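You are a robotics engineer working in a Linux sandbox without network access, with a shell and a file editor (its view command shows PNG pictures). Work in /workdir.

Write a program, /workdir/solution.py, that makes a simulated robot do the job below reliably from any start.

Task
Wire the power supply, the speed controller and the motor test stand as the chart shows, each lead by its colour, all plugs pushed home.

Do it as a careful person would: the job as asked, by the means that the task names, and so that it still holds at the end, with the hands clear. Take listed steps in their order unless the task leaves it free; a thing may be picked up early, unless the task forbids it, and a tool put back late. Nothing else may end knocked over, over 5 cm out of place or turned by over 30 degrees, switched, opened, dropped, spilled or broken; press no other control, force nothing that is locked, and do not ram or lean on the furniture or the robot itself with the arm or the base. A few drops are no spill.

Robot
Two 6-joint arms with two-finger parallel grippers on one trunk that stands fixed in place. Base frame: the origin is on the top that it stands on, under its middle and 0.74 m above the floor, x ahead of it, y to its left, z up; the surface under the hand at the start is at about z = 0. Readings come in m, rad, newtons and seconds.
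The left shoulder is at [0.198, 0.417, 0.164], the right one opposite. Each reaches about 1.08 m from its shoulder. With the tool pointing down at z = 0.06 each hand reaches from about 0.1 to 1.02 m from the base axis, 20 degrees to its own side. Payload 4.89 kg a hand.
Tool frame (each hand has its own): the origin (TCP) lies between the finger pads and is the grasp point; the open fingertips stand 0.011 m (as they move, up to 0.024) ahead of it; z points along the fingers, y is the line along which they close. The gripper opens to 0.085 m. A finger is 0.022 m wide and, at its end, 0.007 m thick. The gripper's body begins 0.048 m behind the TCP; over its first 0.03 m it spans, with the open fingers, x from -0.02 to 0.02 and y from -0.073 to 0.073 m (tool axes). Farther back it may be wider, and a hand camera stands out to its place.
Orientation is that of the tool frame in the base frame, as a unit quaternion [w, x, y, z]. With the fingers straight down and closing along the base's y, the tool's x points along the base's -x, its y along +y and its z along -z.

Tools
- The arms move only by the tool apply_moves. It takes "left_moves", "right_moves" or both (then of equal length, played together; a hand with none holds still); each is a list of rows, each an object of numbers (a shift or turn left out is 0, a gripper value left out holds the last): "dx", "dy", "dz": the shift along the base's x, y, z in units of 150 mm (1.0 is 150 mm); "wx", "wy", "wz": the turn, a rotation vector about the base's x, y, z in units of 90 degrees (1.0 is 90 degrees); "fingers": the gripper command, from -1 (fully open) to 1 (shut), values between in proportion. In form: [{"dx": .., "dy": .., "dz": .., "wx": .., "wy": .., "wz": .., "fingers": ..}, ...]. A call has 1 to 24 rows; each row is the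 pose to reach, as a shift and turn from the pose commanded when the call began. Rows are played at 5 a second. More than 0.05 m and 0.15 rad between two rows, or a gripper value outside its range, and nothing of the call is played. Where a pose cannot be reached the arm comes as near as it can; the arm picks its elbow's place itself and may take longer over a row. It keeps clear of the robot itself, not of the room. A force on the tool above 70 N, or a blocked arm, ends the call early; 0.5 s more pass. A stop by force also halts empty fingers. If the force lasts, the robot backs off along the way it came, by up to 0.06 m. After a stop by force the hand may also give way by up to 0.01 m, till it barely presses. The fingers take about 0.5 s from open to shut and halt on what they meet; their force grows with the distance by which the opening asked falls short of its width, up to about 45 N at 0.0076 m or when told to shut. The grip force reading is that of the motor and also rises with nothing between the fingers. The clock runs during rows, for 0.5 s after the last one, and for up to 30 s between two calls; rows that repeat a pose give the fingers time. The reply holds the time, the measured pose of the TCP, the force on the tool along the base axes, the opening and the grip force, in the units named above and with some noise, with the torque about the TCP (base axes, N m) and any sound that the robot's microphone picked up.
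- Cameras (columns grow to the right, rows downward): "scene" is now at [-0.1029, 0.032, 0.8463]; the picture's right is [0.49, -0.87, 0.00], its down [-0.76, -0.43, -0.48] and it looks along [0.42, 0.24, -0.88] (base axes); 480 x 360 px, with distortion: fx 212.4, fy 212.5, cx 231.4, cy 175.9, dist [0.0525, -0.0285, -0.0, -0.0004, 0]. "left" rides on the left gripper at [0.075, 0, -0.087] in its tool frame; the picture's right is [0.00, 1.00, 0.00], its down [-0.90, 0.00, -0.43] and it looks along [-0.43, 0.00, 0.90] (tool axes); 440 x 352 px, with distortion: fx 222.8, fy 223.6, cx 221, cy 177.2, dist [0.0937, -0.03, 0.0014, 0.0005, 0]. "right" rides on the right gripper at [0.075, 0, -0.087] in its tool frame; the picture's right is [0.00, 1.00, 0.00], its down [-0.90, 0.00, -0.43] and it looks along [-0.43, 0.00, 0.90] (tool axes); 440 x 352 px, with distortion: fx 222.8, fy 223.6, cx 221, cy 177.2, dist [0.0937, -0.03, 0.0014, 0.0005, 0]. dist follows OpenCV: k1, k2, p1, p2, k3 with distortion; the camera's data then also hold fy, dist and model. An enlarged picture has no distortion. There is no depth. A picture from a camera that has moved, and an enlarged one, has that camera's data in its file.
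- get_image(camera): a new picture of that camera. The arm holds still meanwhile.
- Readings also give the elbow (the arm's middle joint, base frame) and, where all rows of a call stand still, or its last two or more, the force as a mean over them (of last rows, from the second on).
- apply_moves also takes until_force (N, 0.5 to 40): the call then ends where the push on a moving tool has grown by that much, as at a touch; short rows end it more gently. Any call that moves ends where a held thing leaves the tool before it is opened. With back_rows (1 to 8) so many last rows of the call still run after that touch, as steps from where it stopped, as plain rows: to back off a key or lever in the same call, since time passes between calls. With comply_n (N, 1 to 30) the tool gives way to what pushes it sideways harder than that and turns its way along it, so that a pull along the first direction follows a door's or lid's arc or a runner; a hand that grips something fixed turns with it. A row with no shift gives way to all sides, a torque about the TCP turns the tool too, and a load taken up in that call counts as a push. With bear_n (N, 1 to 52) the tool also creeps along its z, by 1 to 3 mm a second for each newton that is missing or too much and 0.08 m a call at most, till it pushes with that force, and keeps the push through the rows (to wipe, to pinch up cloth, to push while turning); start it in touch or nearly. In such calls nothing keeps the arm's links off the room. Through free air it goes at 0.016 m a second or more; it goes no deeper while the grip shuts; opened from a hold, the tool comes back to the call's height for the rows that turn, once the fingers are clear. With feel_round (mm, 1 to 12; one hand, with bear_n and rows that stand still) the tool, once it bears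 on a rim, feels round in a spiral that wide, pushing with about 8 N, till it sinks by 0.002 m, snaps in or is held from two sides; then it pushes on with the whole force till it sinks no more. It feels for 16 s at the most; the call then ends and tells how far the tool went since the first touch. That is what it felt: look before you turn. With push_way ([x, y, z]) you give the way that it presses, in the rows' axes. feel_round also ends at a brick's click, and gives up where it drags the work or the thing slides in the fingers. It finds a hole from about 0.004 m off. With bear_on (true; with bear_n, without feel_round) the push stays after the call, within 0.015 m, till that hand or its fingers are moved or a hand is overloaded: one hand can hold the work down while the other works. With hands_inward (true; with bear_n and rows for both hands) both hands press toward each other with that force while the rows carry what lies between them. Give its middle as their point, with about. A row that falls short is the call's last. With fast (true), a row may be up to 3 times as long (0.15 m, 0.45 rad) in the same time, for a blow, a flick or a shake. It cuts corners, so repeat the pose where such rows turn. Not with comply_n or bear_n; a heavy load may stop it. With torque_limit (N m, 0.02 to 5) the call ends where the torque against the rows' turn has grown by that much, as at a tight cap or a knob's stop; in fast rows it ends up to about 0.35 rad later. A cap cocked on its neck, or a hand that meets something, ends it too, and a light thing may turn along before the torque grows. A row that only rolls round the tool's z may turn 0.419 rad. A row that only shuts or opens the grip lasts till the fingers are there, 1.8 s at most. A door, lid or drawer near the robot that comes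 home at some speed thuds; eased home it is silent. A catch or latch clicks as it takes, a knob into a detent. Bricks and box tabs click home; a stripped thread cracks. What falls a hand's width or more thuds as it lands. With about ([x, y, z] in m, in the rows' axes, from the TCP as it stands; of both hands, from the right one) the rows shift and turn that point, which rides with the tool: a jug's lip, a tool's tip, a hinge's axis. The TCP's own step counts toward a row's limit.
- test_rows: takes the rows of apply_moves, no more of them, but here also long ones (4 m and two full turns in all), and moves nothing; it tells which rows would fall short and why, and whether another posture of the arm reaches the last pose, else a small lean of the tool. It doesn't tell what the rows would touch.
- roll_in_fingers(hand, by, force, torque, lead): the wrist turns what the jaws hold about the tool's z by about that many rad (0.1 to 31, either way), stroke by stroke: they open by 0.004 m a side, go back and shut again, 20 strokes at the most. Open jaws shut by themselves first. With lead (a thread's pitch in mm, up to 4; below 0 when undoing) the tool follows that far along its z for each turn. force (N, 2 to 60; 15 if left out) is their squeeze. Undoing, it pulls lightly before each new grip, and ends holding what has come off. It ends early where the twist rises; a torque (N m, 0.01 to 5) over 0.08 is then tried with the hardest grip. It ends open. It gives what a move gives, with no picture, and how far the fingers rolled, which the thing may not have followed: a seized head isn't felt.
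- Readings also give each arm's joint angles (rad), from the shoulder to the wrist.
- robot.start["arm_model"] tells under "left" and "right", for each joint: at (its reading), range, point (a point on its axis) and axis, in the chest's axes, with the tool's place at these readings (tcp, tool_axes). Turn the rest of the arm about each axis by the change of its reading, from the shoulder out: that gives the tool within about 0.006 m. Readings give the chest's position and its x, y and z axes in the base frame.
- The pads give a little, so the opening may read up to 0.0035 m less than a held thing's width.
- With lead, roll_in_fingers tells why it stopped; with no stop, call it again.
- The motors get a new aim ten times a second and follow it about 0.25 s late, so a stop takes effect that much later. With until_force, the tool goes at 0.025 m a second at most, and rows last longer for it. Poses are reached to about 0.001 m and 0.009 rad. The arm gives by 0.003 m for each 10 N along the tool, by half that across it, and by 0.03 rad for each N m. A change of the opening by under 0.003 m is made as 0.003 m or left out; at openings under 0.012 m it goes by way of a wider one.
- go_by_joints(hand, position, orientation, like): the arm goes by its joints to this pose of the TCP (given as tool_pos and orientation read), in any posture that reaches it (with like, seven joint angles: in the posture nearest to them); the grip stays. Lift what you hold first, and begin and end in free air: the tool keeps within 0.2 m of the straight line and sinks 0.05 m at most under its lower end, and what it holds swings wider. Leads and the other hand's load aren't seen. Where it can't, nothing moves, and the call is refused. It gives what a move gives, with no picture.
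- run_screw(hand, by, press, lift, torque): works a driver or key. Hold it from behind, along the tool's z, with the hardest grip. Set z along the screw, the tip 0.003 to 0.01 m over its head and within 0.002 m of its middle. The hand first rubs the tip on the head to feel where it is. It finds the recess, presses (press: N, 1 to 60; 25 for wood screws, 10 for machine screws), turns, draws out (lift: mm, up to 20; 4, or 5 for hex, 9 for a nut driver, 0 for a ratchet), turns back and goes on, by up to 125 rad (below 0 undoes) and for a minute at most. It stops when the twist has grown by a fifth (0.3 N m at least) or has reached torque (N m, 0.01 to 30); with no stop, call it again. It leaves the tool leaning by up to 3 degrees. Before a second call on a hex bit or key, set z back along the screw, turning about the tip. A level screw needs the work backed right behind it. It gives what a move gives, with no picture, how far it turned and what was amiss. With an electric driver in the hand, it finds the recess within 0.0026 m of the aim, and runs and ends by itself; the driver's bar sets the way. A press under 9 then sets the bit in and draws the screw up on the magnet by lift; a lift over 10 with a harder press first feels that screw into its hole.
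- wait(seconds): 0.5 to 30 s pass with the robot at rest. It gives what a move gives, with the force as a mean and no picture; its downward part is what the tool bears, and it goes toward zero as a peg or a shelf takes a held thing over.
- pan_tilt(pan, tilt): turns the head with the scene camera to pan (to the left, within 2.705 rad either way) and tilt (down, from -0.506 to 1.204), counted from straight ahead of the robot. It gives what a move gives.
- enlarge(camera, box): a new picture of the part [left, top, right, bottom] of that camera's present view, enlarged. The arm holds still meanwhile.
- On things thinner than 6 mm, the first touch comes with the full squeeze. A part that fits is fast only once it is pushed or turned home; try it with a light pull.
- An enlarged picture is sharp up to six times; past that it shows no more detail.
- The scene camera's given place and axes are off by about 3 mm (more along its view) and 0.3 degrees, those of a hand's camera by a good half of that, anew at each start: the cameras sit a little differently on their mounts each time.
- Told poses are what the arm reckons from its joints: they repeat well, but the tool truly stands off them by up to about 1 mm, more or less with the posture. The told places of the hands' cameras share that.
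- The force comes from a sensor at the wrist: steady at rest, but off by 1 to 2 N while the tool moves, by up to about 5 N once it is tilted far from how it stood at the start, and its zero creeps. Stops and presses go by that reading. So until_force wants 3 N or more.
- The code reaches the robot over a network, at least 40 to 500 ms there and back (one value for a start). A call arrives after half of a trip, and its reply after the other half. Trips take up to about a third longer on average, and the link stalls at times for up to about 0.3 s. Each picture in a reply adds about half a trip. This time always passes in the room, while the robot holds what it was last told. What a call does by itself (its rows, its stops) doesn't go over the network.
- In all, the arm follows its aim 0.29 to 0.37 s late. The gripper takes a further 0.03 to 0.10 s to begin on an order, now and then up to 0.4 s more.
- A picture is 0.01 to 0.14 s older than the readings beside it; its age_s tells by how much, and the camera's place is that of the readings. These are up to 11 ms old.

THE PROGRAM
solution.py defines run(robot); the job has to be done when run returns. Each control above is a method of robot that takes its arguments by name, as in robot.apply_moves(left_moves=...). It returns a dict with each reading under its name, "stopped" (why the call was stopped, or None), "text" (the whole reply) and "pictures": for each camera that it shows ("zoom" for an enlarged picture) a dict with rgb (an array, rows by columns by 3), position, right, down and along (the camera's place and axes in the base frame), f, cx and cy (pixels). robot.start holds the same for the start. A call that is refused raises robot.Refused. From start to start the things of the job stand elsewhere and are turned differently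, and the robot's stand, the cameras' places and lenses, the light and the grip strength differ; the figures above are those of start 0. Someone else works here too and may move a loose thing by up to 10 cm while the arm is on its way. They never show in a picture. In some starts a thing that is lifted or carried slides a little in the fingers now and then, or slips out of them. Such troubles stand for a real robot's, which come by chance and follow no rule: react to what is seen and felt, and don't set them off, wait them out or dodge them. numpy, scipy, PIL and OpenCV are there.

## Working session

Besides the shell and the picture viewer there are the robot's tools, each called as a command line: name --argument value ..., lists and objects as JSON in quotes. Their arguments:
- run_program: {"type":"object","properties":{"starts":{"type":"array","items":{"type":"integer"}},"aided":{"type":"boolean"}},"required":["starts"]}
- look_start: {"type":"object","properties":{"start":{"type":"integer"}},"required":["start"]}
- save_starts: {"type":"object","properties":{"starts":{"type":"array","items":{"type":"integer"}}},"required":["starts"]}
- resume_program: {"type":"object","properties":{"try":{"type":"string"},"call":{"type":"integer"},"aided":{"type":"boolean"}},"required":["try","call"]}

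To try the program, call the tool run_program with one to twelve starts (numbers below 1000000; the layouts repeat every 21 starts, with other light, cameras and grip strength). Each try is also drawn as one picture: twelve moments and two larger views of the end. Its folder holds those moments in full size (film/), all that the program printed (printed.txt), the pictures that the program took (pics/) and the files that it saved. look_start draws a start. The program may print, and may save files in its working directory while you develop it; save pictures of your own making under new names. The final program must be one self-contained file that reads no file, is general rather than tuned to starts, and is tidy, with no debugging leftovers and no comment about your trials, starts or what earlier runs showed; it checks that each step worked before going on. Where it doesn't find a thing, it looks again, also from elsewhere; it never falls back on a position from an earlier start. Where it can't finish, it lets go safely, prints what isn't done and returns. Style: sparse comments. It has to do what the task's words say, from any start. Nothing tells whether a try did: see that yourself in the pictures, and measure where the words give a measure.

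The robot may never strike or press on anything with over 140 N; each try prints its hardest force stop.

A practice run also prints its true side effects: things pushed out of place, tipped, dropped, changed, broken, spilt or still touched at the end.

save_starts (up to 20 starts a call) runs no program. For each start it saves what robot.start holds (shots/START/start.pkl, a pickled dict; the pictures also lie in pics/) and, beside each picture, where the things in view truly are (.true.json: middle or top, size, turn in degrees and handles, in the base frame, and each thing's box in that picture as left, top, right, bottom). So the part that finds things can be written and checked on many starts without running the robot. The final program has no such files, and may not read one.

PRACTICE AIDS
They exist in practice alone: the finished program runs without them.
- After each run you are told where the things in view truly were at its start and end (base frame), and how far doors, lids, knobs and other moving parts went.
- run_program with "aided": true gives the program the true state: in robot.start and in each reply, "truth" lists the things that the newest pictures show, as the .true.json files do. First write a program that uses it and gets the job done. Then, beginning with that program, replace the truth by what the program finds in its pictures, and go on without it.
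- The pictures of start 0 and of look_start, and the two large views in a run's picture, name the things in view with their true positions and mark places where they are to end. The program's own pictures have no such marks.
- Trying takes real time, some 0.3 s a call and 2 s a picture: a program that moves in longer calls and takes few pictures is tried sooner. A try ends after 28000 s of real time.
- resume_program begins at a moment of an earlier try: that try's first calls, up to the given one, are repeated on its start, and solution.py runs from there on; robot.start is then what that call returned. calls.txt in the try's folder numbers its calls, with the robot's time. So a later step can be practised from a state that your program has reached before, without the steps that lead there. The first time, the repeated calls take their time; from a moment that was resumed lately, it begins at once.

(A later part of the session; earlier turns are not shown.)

```bash
cd /workdir; for k in 67 68 70 73 74 75 77 78 79 80 81 82; do echo == $k; grep "CHOSE\|LAY\|SETBACK\|DOUBT\|DRAW\|thud\|blocked\|limit\|SNAG\|SWEEP\|leant\|pop\|shoved.*False" runs/033_start$k/log.txt | cut -c1-150 | head -60; done
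```

```text
== 67
CHOSE black (0.0, array([0.3265, 0.4437]), 0)
SWEEP supply -
      shoved 2.6 False
SWEEP supply -
      shoved 2.0 False
SETBACK the black plug does not go home in supply -
CHOSE red (0.0, array([ 0.4142, -0.0269]), 0)
CHOSE blue (0.0, array([0.407 , 0.1782]), 0)
CHOSE white (0.0, array([0.3675, 0.4317]), 0)
LAY [0.3554 0.5194 0.006 ] 89.97835752042349
CHOSE yellow (0.0, array([0.3324, 0.3423]), 0)
CHOSE black (0.0, array([0.3426, 0.3863]), 0)
SETBACK the black plug is not where it should be
CHOSE black (0.9, array([0.4019, 0.6214]), 180)
337 unplug<wire_next mv10 23s t1040.5 p[0.244  0.6807 0.1196] 360/-45 j6 2.36 F[ 0.1  2.8 -3.4] T[-0.28  0.3   0.27] w0.0118 g39  heard: pop
SETBACK the black plug is not where it should be
CHOSE black (0.9, array([0.3974, 0.6282]), 180)
LAY [0.3554 0.5301 0.006 ] -90.02164247957651
== 68
CHOSE red (0.0, array([ 0.3783, -0.0369]), 0)
CHOSE blue (0.2, array([0.3982, 0.5563]), 0)
LAY [0.3542 0.5343 0.006 ] 90.01598573513888
CHOSE white (0.0, array([0.4375, 0.7771]), 0)
CHOSE yellow (0.33, array([0.3092, 0.3811]), 17)
LAY [0.3942 0.5793 0.006 ] 90.01598573513888
CHOSE black (0.79, array([0.3019, 0.4567]), 331)
284 take<second_end mv13 26s t868.7 p[0.3249 0.5356 0.1357] 312/45 j6 0.63 F[ 0.6  0.2 -1.2] T[-0.11 -0.02  0.  ] w0.0851 g0  the left upper arm leant
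286 close_on<take mv3 16s t870.9 p[0.3403 0.4975 0.0595] 307/45 j6 0.66 F[ 0.  -0.2 -0.5] T[-0.04 -0.02  0.07] w0.0243 g0  the left upper arm leant on
== 70
CHOSE red (0.07, array([0.3713, 0.1651]), 360)
CHOSE blue (0.04, array([0.4191, 0.0175]), 0)
CHOSE black (0.33, array([0.3216, 0.6343]), 17)
CHOSE white (0.05, array([0.3308, 0.245 ]), 0)
CHOSE yellow (0.2, array([0.2986, 0.1161]), 0)
== 73
CHOSE red (0.0, array([ 0.4685, -0.148 ]), 0)
CHOSE black (0.08, array([0.3216, 0.303 ]), 0)
CHOSE blue (0.41, array([0.4218, 0.0939]), 0)
CHOSE white (0.0, array([0.365 , 0.2916]), 0)
CHOSE yellow (0.23, array([0.3194, 0.2031]), 349)
== 74
CHOSE red (0.2, array([0.3531, 0.0953]), 0)
SETBACK the red plug is not where it should be
CHOSE red (1.0, array([0.3499, 0.2159]), 343)
CHOSE blue (0.02, array([0.3847, 0.0225]), 0)
CHOSE white (0.0, array([0.3832, 0.2247]), 0)
CHOSE yellow (0.1, array([ 0.3291, -0.1122]), 354)
CHOSE black (0.49, array([0.319, 0.31 ]), 337)
== 75
CHOSE red (0.15, array([ 0.5188, -0.1837]), 0)
CHOSE blue (0.15, array([0.4011, 0.048 ]), 0)
SWEEP U
CHOSE white (0.0, array([0.3591, 0.1849]), 0)
CHOSE yellow (0.0, array([ 0.4074, -0.2982]), 0)
CHOSE black (0.32, array([0.3185, 0.1813]), 343)
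== 77
CHOSE red (0.25, array([ 0.351 , -0.0033]), 349)
LAY [0.3551 0.3894 0.006 ] -89.89980233934328
CHOSE blue (0.02, array([0.3873, 0.2753]), 0)
SETBACK no room to take the blue plug
CHOSE blue None
125 unplug<wire_next mv10 10s t360.9 p[0.2438 0.2109 0.0952] 0/-45 j6 -2.99 F[ 0.9  0.5 -0.5] T[-0.09  0.17  0.04] w0.0120 g30  heard: pop
CHOSE white (0.0, array([0.3971, 0.7918]), 0)
LAY [0.355  0.4895 0.006 ] 90.1001976606567
CHOSE black (0.26, array([0.3291, 0.4929]), 349)
CHOSE yellow (0.25, array([0.3148, 0.3642]), 11)
== 78
CHOSE red (0.0, array([0.3551, 0.2348]), 0)
CHOSE blue (0.19, array([0.4062, 0.4457]), 354)
SETBACK the fingers do not hold the blue lead alone
CHOSE blue (0.63, array([0.3649, 0.2875]), 6)
CHOSE white (0.0, array([0.3862, 0.3121]), 0)
CHOSE black (0.42, array([0.3293, 0.7621]), 6)
SNAG stopped in row 5 (left hand): the force on the tool changed by as much as was asked; the commanded pose now lies on the row's line, as far along 
SNAG stopped in row 3 (left hand): the force on the tool changed by as much as was asked; the commanded pose now lies on the row's line, as far along 
SNAG stopped in row 4 (left hand): the force on the tool changed by as much as was asked; the commanded pose now lies on the row's line, as far along 
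SNAG stopped in row 3 (left hand): the force on the tool changed by as much as was asked; the commanded pose now lies on the row's line, as far along 
SNAG stopped in row 2 (left hand): the force on the tool changed by as much as was asked; the commanded pose now lies on the row's line, as far along 
SNAG stopped in row 4 (left hand): the force on the tool changed by as much as was asked; the commanded pose now lies on the row's line, as far along 
SETBACK the fingers are caught in a cord
SNAG stopped in row 3 (left hand): the force on the tool changed by as much as was asked; the commanded pose now lies on the row's line, as far along 
SNAG stopped in row 3 (left hand): the force on the tool changed by as much as was asked; the commanded pose now lies on the row's line, as far along 
SNAG stopped in row 3 (left hand): the force on the tool changed by as much as was asked; the commanded pose now lies on the row's line, as far along 
SNAG stopped in row 3 (left hand): the force on the tool changed by as much as was asked; the commanded pose now lies on the row's line, as far along 
SNAG stopped in row 2 (left hand): the force on the tool changed by as much as was asked; the commanded pose now lies on the row's line, as far along 
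SNAG stopped in row 4 (left hand): the force on the tool changed by as much as was asked; the commanded pose now lies on the row's line, as far along 
265 look_from<survey mv15 24s t840.1 p[0.2541 0.581  0.1103] 331/-37 j6 2.03 F[-9.  -8.2 -2.8] T[-0.08 -0.25  0.16] w0.0468 g0 stopped in row 6 (left 
SETBACK the arm was held up
266 look_from<survey mv23 23s t843.2 p[0.252  0.5767 0.1165] 311/-30 j6 1.56 F[-9.9 -7.4 -3.6] T[-0.15 -0.01  0.12] w0.0595 g0 stopped in row 5 (left 
SETBACK the arm was held up
267 look_from<survey mv20 19s t846.1 p[0.2539 0.5783 0.1246] 291/-24 j6 1.03 F[-10.7  -5.9  -5.1] T[-0.11  0.22  0.1 ] w0.0665 g0 stopped in row 5 (le
SETBACK the arm was held up
268 look_from<survey mv17 18s t848.9 p[0.2551 0.5814 0.1305] 273/-17 j6 0.57 F[-10.5  -3.6  -5.7] T[-0.12  0.26  0.04] w0.0732 g0 stopped in row 5 (le
SETBACK the arm was held up
269 look_from<survey mv15 19s t851.7 p[0.26   0.5861 0.1393] 255/-10 j6 0.15 F[-12.9  -3.9  -7.9] T[-0.01  0.37 -0.07] w0.0740 g0 stopped in row 5 (le
SETBACK the arm was held up
270 look_from<survey mv12 20s t854.4 p[0.2629 0.5909 0.1468] 240/-5 j6 -0.14 F[-13.9  -3.2  -9.1] T[ 0.07  0.52 -0.18] w0.0751 g0 stopped in row 4 (le
SETBACK the arm was held up
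271 look_from<survey mv10 21s t857.1 p[0.2675 0.5967 0.1568] 226/1 j6 -0.37 F[-15.2  -1.3 -10.3] T[ 0.17  0.6  -0.26] w0.0744 g0 stopped in row 4 (lef
SETBACK the arm was held up
272 look_from<survey mv8 19s t859.7 p[0.271  0.6031 0.1638] 214/5 j6 -0.52 F[-16.7  -0.5 -11.9] T[ 0.33  0.67 -0.44] w0.0740 g0 stopped in row 3 (left
SETBACK the arm was held up
273 look_from<survey mv8 17s t862.1 p[0.2746 0.6069 0.169 ] 205/9 j6 -0.64 F[-15.6  -0.9 -11.8] T[ 0.39  0.6  -0.5 ] w0.0748 g0 stopped in row 3 (left
SETBACK the arm was held up
274 look_from<survey mv7 17s t864.5 p[0.2781 0.6095 0.1726] 197/12 j6 -0.73 F[-13.5  -2.1 -11.7] T[ 0.46  0.58 -0.53] w0.0764 g0 stopped in row 3 (lef
SETBACK the arm was held up
275 look_from<survey mv7 13s t867.0 p[0.2813 0.6116 0.1746] 191/14 j6 -0.80 F[-15.6  -1.9 -13.1] T[ 0.48  0.44 -0.59] w0.0768 g0 stopped in row 3 (lef
SETBACK the arm was held up
CHOSE yellow (0.36, array([0.33  , 0.3034]), 17)
== 79
CHOSE red (0.03, array([ 0.4347, -0.0336]), 0)
CHOSE blue (0.0, array([0.3998, 0.2468]), 0)
CHOSE white (0.0, array([0.3741, 0.324 ]), 0)
CHOSE yellow (0.44, array([0.3239, 0.3067]), 23)
SETBACK no room to take the yellow plug
CHOSE yellow None
192 unplug<wire_next mv10 18s t528.4 p[0.2436 0.0653 0.0954] -0/-45 j6 -2.76 F[-0.6  0.4  1. ] T[-0.04 -0.2   0.  ] w0.0120 g42  heard: pop
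CHOSE black (0.78, array([0.3001, 0.3547]), 331)
LAY [0.3547 0.2446 0.006 ] -90.00735684075208
LAY [0.3947 0.2446 0.006 ] -90.00735684075208
== 80
CHOSE red (0.0, array([ 0.3838, -0.171 ]), 0)
SETBACK the red plug sits badly in the fingers
CHOSE red (0.22, array([0.3267, 0.5365]), 354)
      shoved 8.7 False
SETBACK the red plug has slipped
CHOSE red None
CHOSE red None
121 unplug<wire_next mv10 16s t331.8 p[0.2436 0.3908 0.0957] 360/-45 j6 2.92 F[-0.4  0.1  1.5] T[ 0.   -0.18  0.  ] w0.0121 g33  heard: pop
SETBACK the red plug is not where it should be
CHOSE red (1.0, array([0.3596, 0.4306]), 343)
SETBACK the red plug is not where it should be
CHOSE red (2.0, array([0.3596, 0.4306]), 343)
160 unplug<wire_next mv10 18s t433.8 p[0.2441 0.391  0.0962] 360/-45 j6 2.92 F[-0.3 -0.8  0.9] T[ 0.11 -0.11 -0.06] w0.0121 g37  heard: pop
SETBACK the red plug is not where it should be
CHOSE red (0.7, array([0.362 , 0.4042]), 0)
      shoved 13.4 False
SETBACK the red plug has slipped
CHOSE red None
CHOSE red None
243 unplug<wire_next mv10 10s t643.7 p[0.2441 0.3904 0.0965] 360/-45 j6 2.93 F[-0.6 -0.5  1.4] T[ 0.08 -0.19 -0.08] w0.0121 g22  heard: pop
SETBACK the red plug is not where it should be
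CHOSE red (0.0, array([0.3145, 0.3514]), 0)
CHOSE blue (0.0, array([0.3981, 0.5196]), 0)
CHOSE white (0.2, array([0.411 , 0.3179]), 349)
CHOSE yellow (0.26, array([0.3055, 0.2406]), 11)
CHOSE black (0.6, array([0.3095, 0.29  ]), 331)
SWEEP supply -
      shoved 2.2 False
SWEEP supply -
540 push<shove mv5 13s t1466.6 p[0.2355 0.5305 0.1117] 360/-21 j6 2.28 F[0.2 0.1 2.3] T[-0.01  0.02  0.  ] w0.0077 g31 stopped in row 4 (left hand): t
      shoved 1.6 False
SETBACK the black plug does not go home in supply -
CHOSE black (0.5, array([0.3009, 0.4664]), 29)
SWEEP supply -
      shoved 1.5 False
SWEEP supply -
      shoved 1.4 False
SETBACK the black plug does not go home in supply -
CHOSE black (1.6, array([0.3066, 0.4768]), 326)
629 unplug<wire_next mv10 14s t1714.0 p[0.2433 0.3415 0.097 ] 350/-45 j6 2.96 F[-0.8  0.1  0. ] T[-0.01 -0.11 -0.01] w0.0121 g24  heard: pop stops so 
SETBACK the black plug is not where it should be
CHOSE black (0.02, array([0.3216, 0.3933]), 0)
SWEEP supply -
      shoved 3.4 False
SWEEP supply -
== 81
CHOSE red (0.11, array([0.3256, 0.2066]), 6)
CHOSE blue (0.13, array([0.4642, 0.0354]), 0)
SETBACK the fingers do not hold the blue lead alone
CHOSE blue (0.98, array([0.3401, 0.2998]), 180)
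LAY [0.3947 0.2597 0.006 ] 90.02628941075962
SNAG stopped in row 22 (left hand): the force on the tool changed by as much as was asked; the commanded pose now lies on the row's line, as far along
SETBACK the arm was held up
SNAG stopped in row 14 (left hand): the force on the tool changed by as much as was asked; the commanded pose now lies on the row's line, as far along
CHOSE blue (0.76, array([0.4036, 0.2395]), 320)
135 unplug<wire_next mv10 13s t391.2 p[0.2434 0.1098 0.0949] -0/-45 j6 -2.83 F[ 0.1 -1.2 -0.9] T[ 0.11  0.06 -0.11] w0.0121 g28  heard: pop
LAY [0.3947 0.2597 0.006 ] 90.02628941075962
CHOSE white (0.0, array([0.351 , 0.3538]), 0)
CHOSE yellow (0.0, array([ 0.3993, -0.0792]), 0)
LAY [0.3546 0.5101 0.006 ] 90.02628941075962
CHOSE black (0.43, array([0.314, 0.339]), 337)
LAY [0.3547 0.2451 0.006 ] -89.97371058924038
LAY [0.3947 0.2451 0.006 ] -89.97371058924038
== 82
CHOSE red (0.0, array([ 0.4146, -0.0988]), 0)
CHOSE blue (0.0, array([0.4169, 0.46  ]), 0)
CHOSE white (0.0, array([0.3481, 0.4315]), 0)
SETBACK the white plug is not where it should be
CHOSE white (0.9, array([0.3445, 0.5328]), 180)
LAY [0.3551 0.4689 0.006 ] 90.02082500316921
CHOSE yellow (0.0, array([0.3331, 0.3602]), 0)
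LAY [0.355  0.5289 0.006 ] 90.02082500316921
CHOSE black (0.9, array([0.2717, 0.7956]), 180)
LAY [0.355  0.7564 0.006 ] 90.02082500316921
```

```bash
cd /workdir/dev; wc -l parts/*; cat parts/a_head.py; cat parts/c_arm.py
```

```text
   76 parts/a_head.py
  280 parts/b_view.py
  258 parts/c_arm.py
  733 parts/d_job.py
 1347 total
"""Wires the power supply, the speed controller and the motor stand as the chart shows.

A pose is (x, y, z, bearing, pitch) of the left hand: pitch 0 has the fingers straight down, and a
positive pitch swings them toward the bearing. A lying plug is taken at +45 degrees, its pin along
the bearing, so that the pin points straight down at -45 degrees.
"""
from collections import namedtuple
from contextlib import suppress
from itertools import chain, islice, product

import cv2
import numpy as np
from scipy.optimize import linear_sum_assignment
from scipy.spatial.transform import Rotation

rad = np.radians
UP = np.array([0., 0., 1.])

SOCKETS = ('supply +', 'supply -', 'controller +', 'controller -', 'A', 'B', 'C', 'U', 'V', 'W')
UNITS = ((0, 1), (2, 3, 4, 5, 6), (7, 8, 9))
# The bench set's build, from the middle of the controller's line of sockets.
SOCKET_AT = np.array([[0, y, .06 if y > .2 else .035]
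                      for y in (.29, .24, .1, .055, -.01, -.055, -.1, -.23, -.275, -.32)])
HOUSINGS = ((0, (-.025, .2, 0), (.045, .33, .06)),
            (1, (-.025, -.125, 0), (.045, .125, .035)),
            (2, (-.025, -.35, 0), (.045, -.2, .035)),
            (2, (.024, -.366, 0), (.062, -.355, .1)),
            (2, (.024, -.412, .06), (.062, -.36, .1)),
            (2, (.02, -.42, 0), (.066, -.355, .008)))
CHART_WIDTH, CHART_LENGTH, CHART_LEAN = .42, .303, rad(30)
CHART_DOTS = np.array([(u, .186) for u in (.174, .145, .064, .038, 0, -.026, -.0525, -.1275, -.1535, -.18)])
# Log colour against white paper: lightness, red over green, green over blue.
INKS = {'black': (-1.5, 0, 0), 'red': (-.9, 1.2, 0), 'blue': (-.8, -.6, -.6),
        'white': (0, 0, 0), 'yellow': (-.5, .2, 1.3)}

PIN, BARREL, RELIEF, RADIUS, CORD = .016, .026, .01, .006, .3

Plug = namedtuple('Plug', 'colour front bearing score')


def toward(angle):
    angle = np.asarray(angle, float)
    return np.stack([np.cos(angle), np.sin(angle), 0 * angle], -1)


def wrap(angle):
    return (angle + np.pi) % (2 * np.pi) - np.pi


def ramp(value, zero, one):
    return np.clip((value - zero) / (one - zero), 0, 1)


def grid(*axes):
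    return np.stack(np.meshgrid(*axes, indexing='ij'), -1)


def place(frames, points):
    """Points (..., 3) given in upright frames (x, y, turn), for every frame."""
    frames = np.asarray(frames, float)
    x, y, turn = (frames[..., k].reshape(frames.shape[:-1] + (1,) * (points.ndim - 1)) for k in range(3))
    c, s = np.cos(turn), np.sin(turn)
    return np.stack([x + c * points[..., 0] - s * points[..., 1],
                     y + s * points[..., 0] + c * points[..., 1], points[..., 2] + 0 * x], -1)


def within(frame, points):
    """Base-frame points as seen from an upright frame."""
    return place((0, 0, -frame[2]), points - [frame[0], frame[1], 0])


def on_chart(spots):
    spots = np.asarray(spots, float)
    return np.stack([spots[..., 1] * np.sin(CHART_LEAN), spots[..., 0], spots[..., 1] * np.cos(CHART_LEAN)], -1)


# ---------------------------------------------------------------- moving

OPEN = .085
CAMERA = np.array([.075, 0, -.087])
CAMERA_AXES = np.array([[0, 1, 0], [-.902, 0, -.432], [-.432, 0, .902]])
FINGER_END, PAD_CORNER = np.array([0, 0, .0235]), np.array([-.011, 0, .0235])


class Setback(Exception):
    """A step didn't work; the job goes on from a new look."""


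def tool_axes(poses):
    ahead, pitch = toward(poses[..., 3]), poses[..., 4, None]
    x, z = np.cos(pitch) * ahead + np.sin(pitch) * UP, np.sin(pitch) * ahead - np.cos(pitch) * UP
    return np.stack([x, np.cross(z, x), z], -1)


def pose_with(tool_point, at, bearing, pitch):
    """The pose that brings a point of the tool to a place."""
    pose = np.array([0, 0, 0, bearing, pitch], float)
    pose[:3] = at - tool_axes(pose) @ tool_point
    return pose


def shifted(pose, by):
    return pose + [*by, 0, 0]


def steps(poses, length=.02, turn=.1):
    """The straight path through the poses, cut into short steps."""
    path = []
    for a, b in zip(poses, poses[1:]):
        count = int(np.ceil(max(np.linalg.norm((b - a)[:3]) / length, np.linalg.norm((b - a)[3:]) / turn, 1e-6)))
        path.extend(np.linspace(a, b, count + 1)[1:])


def hand_balls(opening):
    """Balls (x, y, z, radius) in the tool frame that enclose the hand and its camera."""
    half = opening / 2
    outline = np.array([(.011, half + .007, .0235), (.011, half + .013, -.005),
                        (.0175, half + .0315, -.0265), (.02, .061 + .15 * opening, -.063)])
    edge = np.concatenate([np.linspace(a, b, 5, endpoint=False) for a, b in zip(outline, outline[1:])] + [outline[-1:]])
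    fingers = np.concatenate([edge * [sx, sy, 1] for sx, sy in product((-1, -.4, .3, 1), (-1, 0, 1))
                              if sy or abs(sx) == 1])
    body = [(0, y, -.08, .025) for y in (-.04, .04)] + [(0, 0, z, .043) for z in np.arange(-.095, -.31, -.035)]
    return np.concatenate([np.pad(fingers, ((0, 0), (0, 1))), body, [(.083, 0, -.103, .03), (.05, 0, -.125, .025)]])


def box_gap(points, low, high):
    beyond = np.maximum(low - points, points - high)
    return np.linalg.norm(np.maximum(beyond, 0), axis=-1) + np.minimum(beyond.max(-1), 0)


class Room:
    """What the left arm can reach, and what stands in its way."""

    def __init__(self, base):
        self.base = base
        self.row = self.chart = None
        self.boxes, self.cord_ends = [], []
        self.fixtures = [((.74, -2, -1), (2, 2, 2)), ((-.3, -.08, 0), (.09, .08, 1)),
                         ((-.1, -.55, 0), (.17, -.2, 1.1)), ((-.1, -.5, .66), (.36, -.21, 1.1))]

    def posture(self, poses):
        """Heading of the arm, roll of the wrist, whether the joints allow it, and balls for the links."""
        axes = tool_axes(poses)
        x, z = axes[..., 0], axes[..., 2]
        wrist = poses[:, :3] - .242 * z - self.base
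        radius = np.hypot(wrist[:, 0], wrist[:, 1])
        heading = np.arctan2(wrist[:, 1], wrist[:, 0]) + np.arcsin(np.minimum(.134 / radius, 1))
        ahead, side = toward(heading), toward(heading - np.pi / 2)
        lean = np.arctan2(-(z * ahead).sum(1), -z[:, 2])[:, None]
        link = np.cos(lean) * ahead - np.sin(lean) * UP
        end = wrist - .134 * side - .1 * link
        span = np.linalg.norm(end, axis=1)
        lift = (np.arctan2(end[:, 2], (end * ahead).sum(1))
                + np.arccos(np.clip((.425 ** 2 - .392 ** 2 + span ** 2) / (.85 * span), -1, 1)))[:, None]
        elbow = .425 * (np.cos(lift) * ahead + np.sin(lift) * UP)
        roll = np.arctan2((x * np.cross(z, link)).sum(1), -(x * link).sum(1))
        possible = (radius > .2) & (span > .16) & (span < .8) & (np.abs(roll) < 3.03)
        lower = [elbow + k * (end - elbow) for k in (.2, .4, .6, .8)]
        lower += [end + k * side for k in (-.02, .04, .1, .16)] + [wrist - .05 * link, wrist + .03 * link]
        upper = [k * elbow + .138 * side for k in (0, .15, .3, .5)] + [0 * side, 0 * side - .1 * UP]
        return heading, roll, possible, np.stack(lower, 1) + self.base, np.stack(upper, 1) + self.base

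    def unwound(self, pose):
        """The same pose, its bearing counted the way the wrist has to turn to get there."""
        heading = self.posture(pose[None])[0][0]
        return np.r_[pose[:3], heading + (pose[3] - heading) % (2 * np.pi), pose[4]]

    def clearance(self, path, opening):
        """The smallest gap along a path; negative where it can't be followed."""
        _, roll, possible, lower, upper = self.posture(path)
        if not possible.all() or np.abs(np.diff(roll)).max(initial=0) > 1:
            return -1.
        balls = hand_balls(opening)
        hand = path[:, None, :3] + balls[:, :3] @ tool_axes(path).transpose(0, 2, 1)
        points = np.concatenate([hand, lower], 1)
        radii = np.r_[balls[:, 3], np.full(lower.shape[1], .05)]
        gaps = [box_gap(points, *box) for box in self.fixtures]
        gaps.append(np.where(radii > 0, points[..., 2], 1))
        if self.row is not None:
            local = within(self.row, points)
            gaps += [box_gap(local, *box) for box in self.boxes]
            gaps += [np.where(radii > 0, np.linalg.norm(points - spot, axis=-1) - .01, 1) for spot in self.cord_ends]
        if self.chart is not None:
            local = within(self.chart, points)
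            face = local[..., 2] * np.sin(CHART_LEAN) - local[..., 0] * np.cos(CHART_LEAN)
            gaps.append(np.maximum(face, box_gap(local, (0, -CHART_WIDTH / 2, -1), (.2, CHART_WIDTH / 2, .266))) - .004)
        few = (balls[:, 3] > 0) | (np.arange(len(balls)) % 7 == 0)
        own = np.linalg.norm(hand[:, few, None] - upper[:, None], axis=-1) - balls[few, 3, None] - .085
        return min((np.min(gaps, 0) - radii).min(), own.min())

    def routes(self, start, goal, height):
        """Ways from start to goal by the lane in front of the units, the plainest first."""
        lane = self.row[0] if self.row is not None else .225
        for reach, unwind, rise, upright, out in product((1, .42), (0, 1), (0, .06, .14), (0, .5, 1), (.14, .2, .1)):
            up, down = (np.array([np.clip(p[0], lane + out, lane + out + .06), max(p[1], self.base[1] - reach),
                                  max(p[2], height + rise), p[3], p[4] * (1 - upright)]) for p in (start, goal))
            yield [up, np.r_[(up + down)[:3] / 2, np.pi, 0], down, goal] if unwind else [up, down, goal]

    def first_clear(self, start, ways, opening, allowed=None):
        """The first of these lists of poses that the arm can follow from start."""
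        for way in ways:
            poses = [self.unwound(p) for p in (start, *way)]
            ends = [self.clearance(p[None], opening) for p in (poses[0], poses[-1])]
            path = steps(poses)
            if ends[1] > 0 and (allowed is None or allowed(path)):
                if self.clearance(path, opening) > min(.015, min(ends) / 2, min(ends)) - .002:
                    return poses[1:]
        return None


class Hand:
    """The left hand."""

    def __init__(self, robot, room):
        self.robot, self.room = robot, room
        self.reply = robot.start
        self.opening = OPEN
        self.heard = {'snap': 0, 'pop': 0}
        self.whole = robot.start['pictures']['left']
        self.camera = self.axes.T @ np.subtract(self.whole['position'], self.reply['left_tool_pos'])
        self.backdrops = []

    def call(self, name, **arguments):
        self.reply = {**self.reply, **getattr(self.robot, name)(**arguments)}
        for sound in self.heard:
            self.heard[sound] += sound in self.reply['text'].partition('heard')[2]
        return self.reply

    @property
    def axes(self):
        w, x, y, z = self.reply['left_orientation']
        return Rotation.from_quat([x, y, z, w]).as_matrix()

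    @property
    def pose(self):
        a = self.axes
        return self.room.unwound(np.array([*self.reply['left_tool_pos'], np.arctan2(a[0, 1], -a[1, 1]),
                                           np.arctan2(a[2, 0], -a[2, 2])]))

    @property
    def width(self):
        return self.reply['left_gripper_width']

    @property
    def force(self):
        return np.array(self.reply['left_wrist_force'])

    def where(self, tool_point):
        return self.reply['left_tool_pos'] + self.axes @ tool_point

    def play(self, shifts, turns=(0, 0, 0), openings=None, **options):
        table = np.empty((len(shifts), 7))
        table[:, :3], table[:, 3:6] = np.divide(shifts, .15), np.divide(turns, np.pi / 2)
        table[:, 6] = 1 - 2 * (self.opening if openings is None else openings) / OPEN
        rows = [dict(zip(('dx', 'dy', 'dz', 'wx', 'wy', 'wz', 'fingers'), row)) for row in table.tolist()]
        self.call('apply_moves', left_moves=rows, **options)
        self.opening = self.opening if openings is None else openings[-1]

    def follow(self, poses, step=.04, opening=None, rest=1, snag=None):
        """Goes through the poses; False if the arm was stopped or fell short.

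        With a snag force it goes slowly, and returns a little the way it came when something holds it back.
        """
        if opening is not None:
            self.opening = opening
        corners = [self.pose, *map(self.room.unwound, poses)]
        path = steps(corners, step, min(.135, step * 5))
        for part in np.array_split(path, len(path) // (24 - rest) + 1):
            part = np.concatenate([part, np.repeat(part[-1:], rest, 0)])
            turns = Rotation.from_matrix(tool_axes(part) @ self.axes.T).as_rotvec()
            self.play(part[:, :3] - self.reply['left_tool_pos'], turns, **({'until_force': snag} if snag else {}))
            if self.reply['stopped'] or np.linalg.norm(self.pose[:3] - part[-1, :3]) > .022:
                if snag:
                    self.retrace(np.vstack([corners[0], steps(corners, .012)]))
                return False
        return True

    def retrace(self, path):
        here = np.linalg.norm((path - self.pose) * [1, 1, 1, .1, .1], axis=1).argmin()
        log('SNAG', self.reply['stopped'])
        self.follow(path[here::-1][:14], step=.02)

    def go(self, poses, **options):
        if not self.follow(poses, **options):
            raise Setback('the arm was held up')

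    def go_any(self, ways, allowed=None, **options):
        poses = self.room.first_clear(self.pose, ways, max(self.opening, self.width, options.get('opening', 0)), allowed)
        if poses is None:
            raise Setback('no clear way for the arm')
        self.go(poses, **options)

    def travel(self, goal, height=.2, **options):
        self.go_any(chain([[goal]], self.room.routes(self.pose, goal, height)), **options)

    def open(self, opening):
        self.opening = opening
        self.play(np.zeros((2, 3)))

    def close(self, thickness):
        """Shuts the fingers, slowly over the last millimetres."""
        self.play(np.zeros((5, 3)), openings=np.maximum(thickness + np.array([.004, .0005, -.0025, -.007, -1]), 0))

    @property
    def holds(self):
        return self.opening == 0 and self.width > .002

    def press(self, force, rows, **options):
        self.play(np.zeros((rows, 3)), bear_n=float(force), push_way=[0, 0, -1], **options)

    def seen(self, picture):
        return View({**picture, 'position': self.where(self.camera)}, self.width)

    def view(self):
        self.whole = self.call('get_image', camera='left')['pictures']['left']
        self.backdrops.append(self.whole['rgb'])
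        return self.seen(self.whole)

    def calibrate(self):
        """Finds the camera's true place on the hand from the open fingers in the pictures so far."""
        self.view()
        blend = self.seen({**self.whole, 'rgb': np.mean(self.backdrops, 0)})
        self.camera = self.camera + find_mount(blend, self.pose[:3], self.axes)

    def zoom(self, point, factor):
        """An enlarged view round a point."""
        local = CAMERA_AXES @ self.axes.T @ (point - self.where(self.camera))
        size = np.array(self.whole['rgb'].shape[1::-1])
        half = size / factor / 2
        middle = local[:2] / local[2] * self.whole['f'] + [self.whole['cx'], self.whole['cy']]
        middle = np.clip(middle, half, size - half)
        box = [int(round(v)) for v in (*(middle - half), *(middle + half))]
        return self.seen(self.call('enlarge', camera='left', box=box)['pictures']['zoom'])
```

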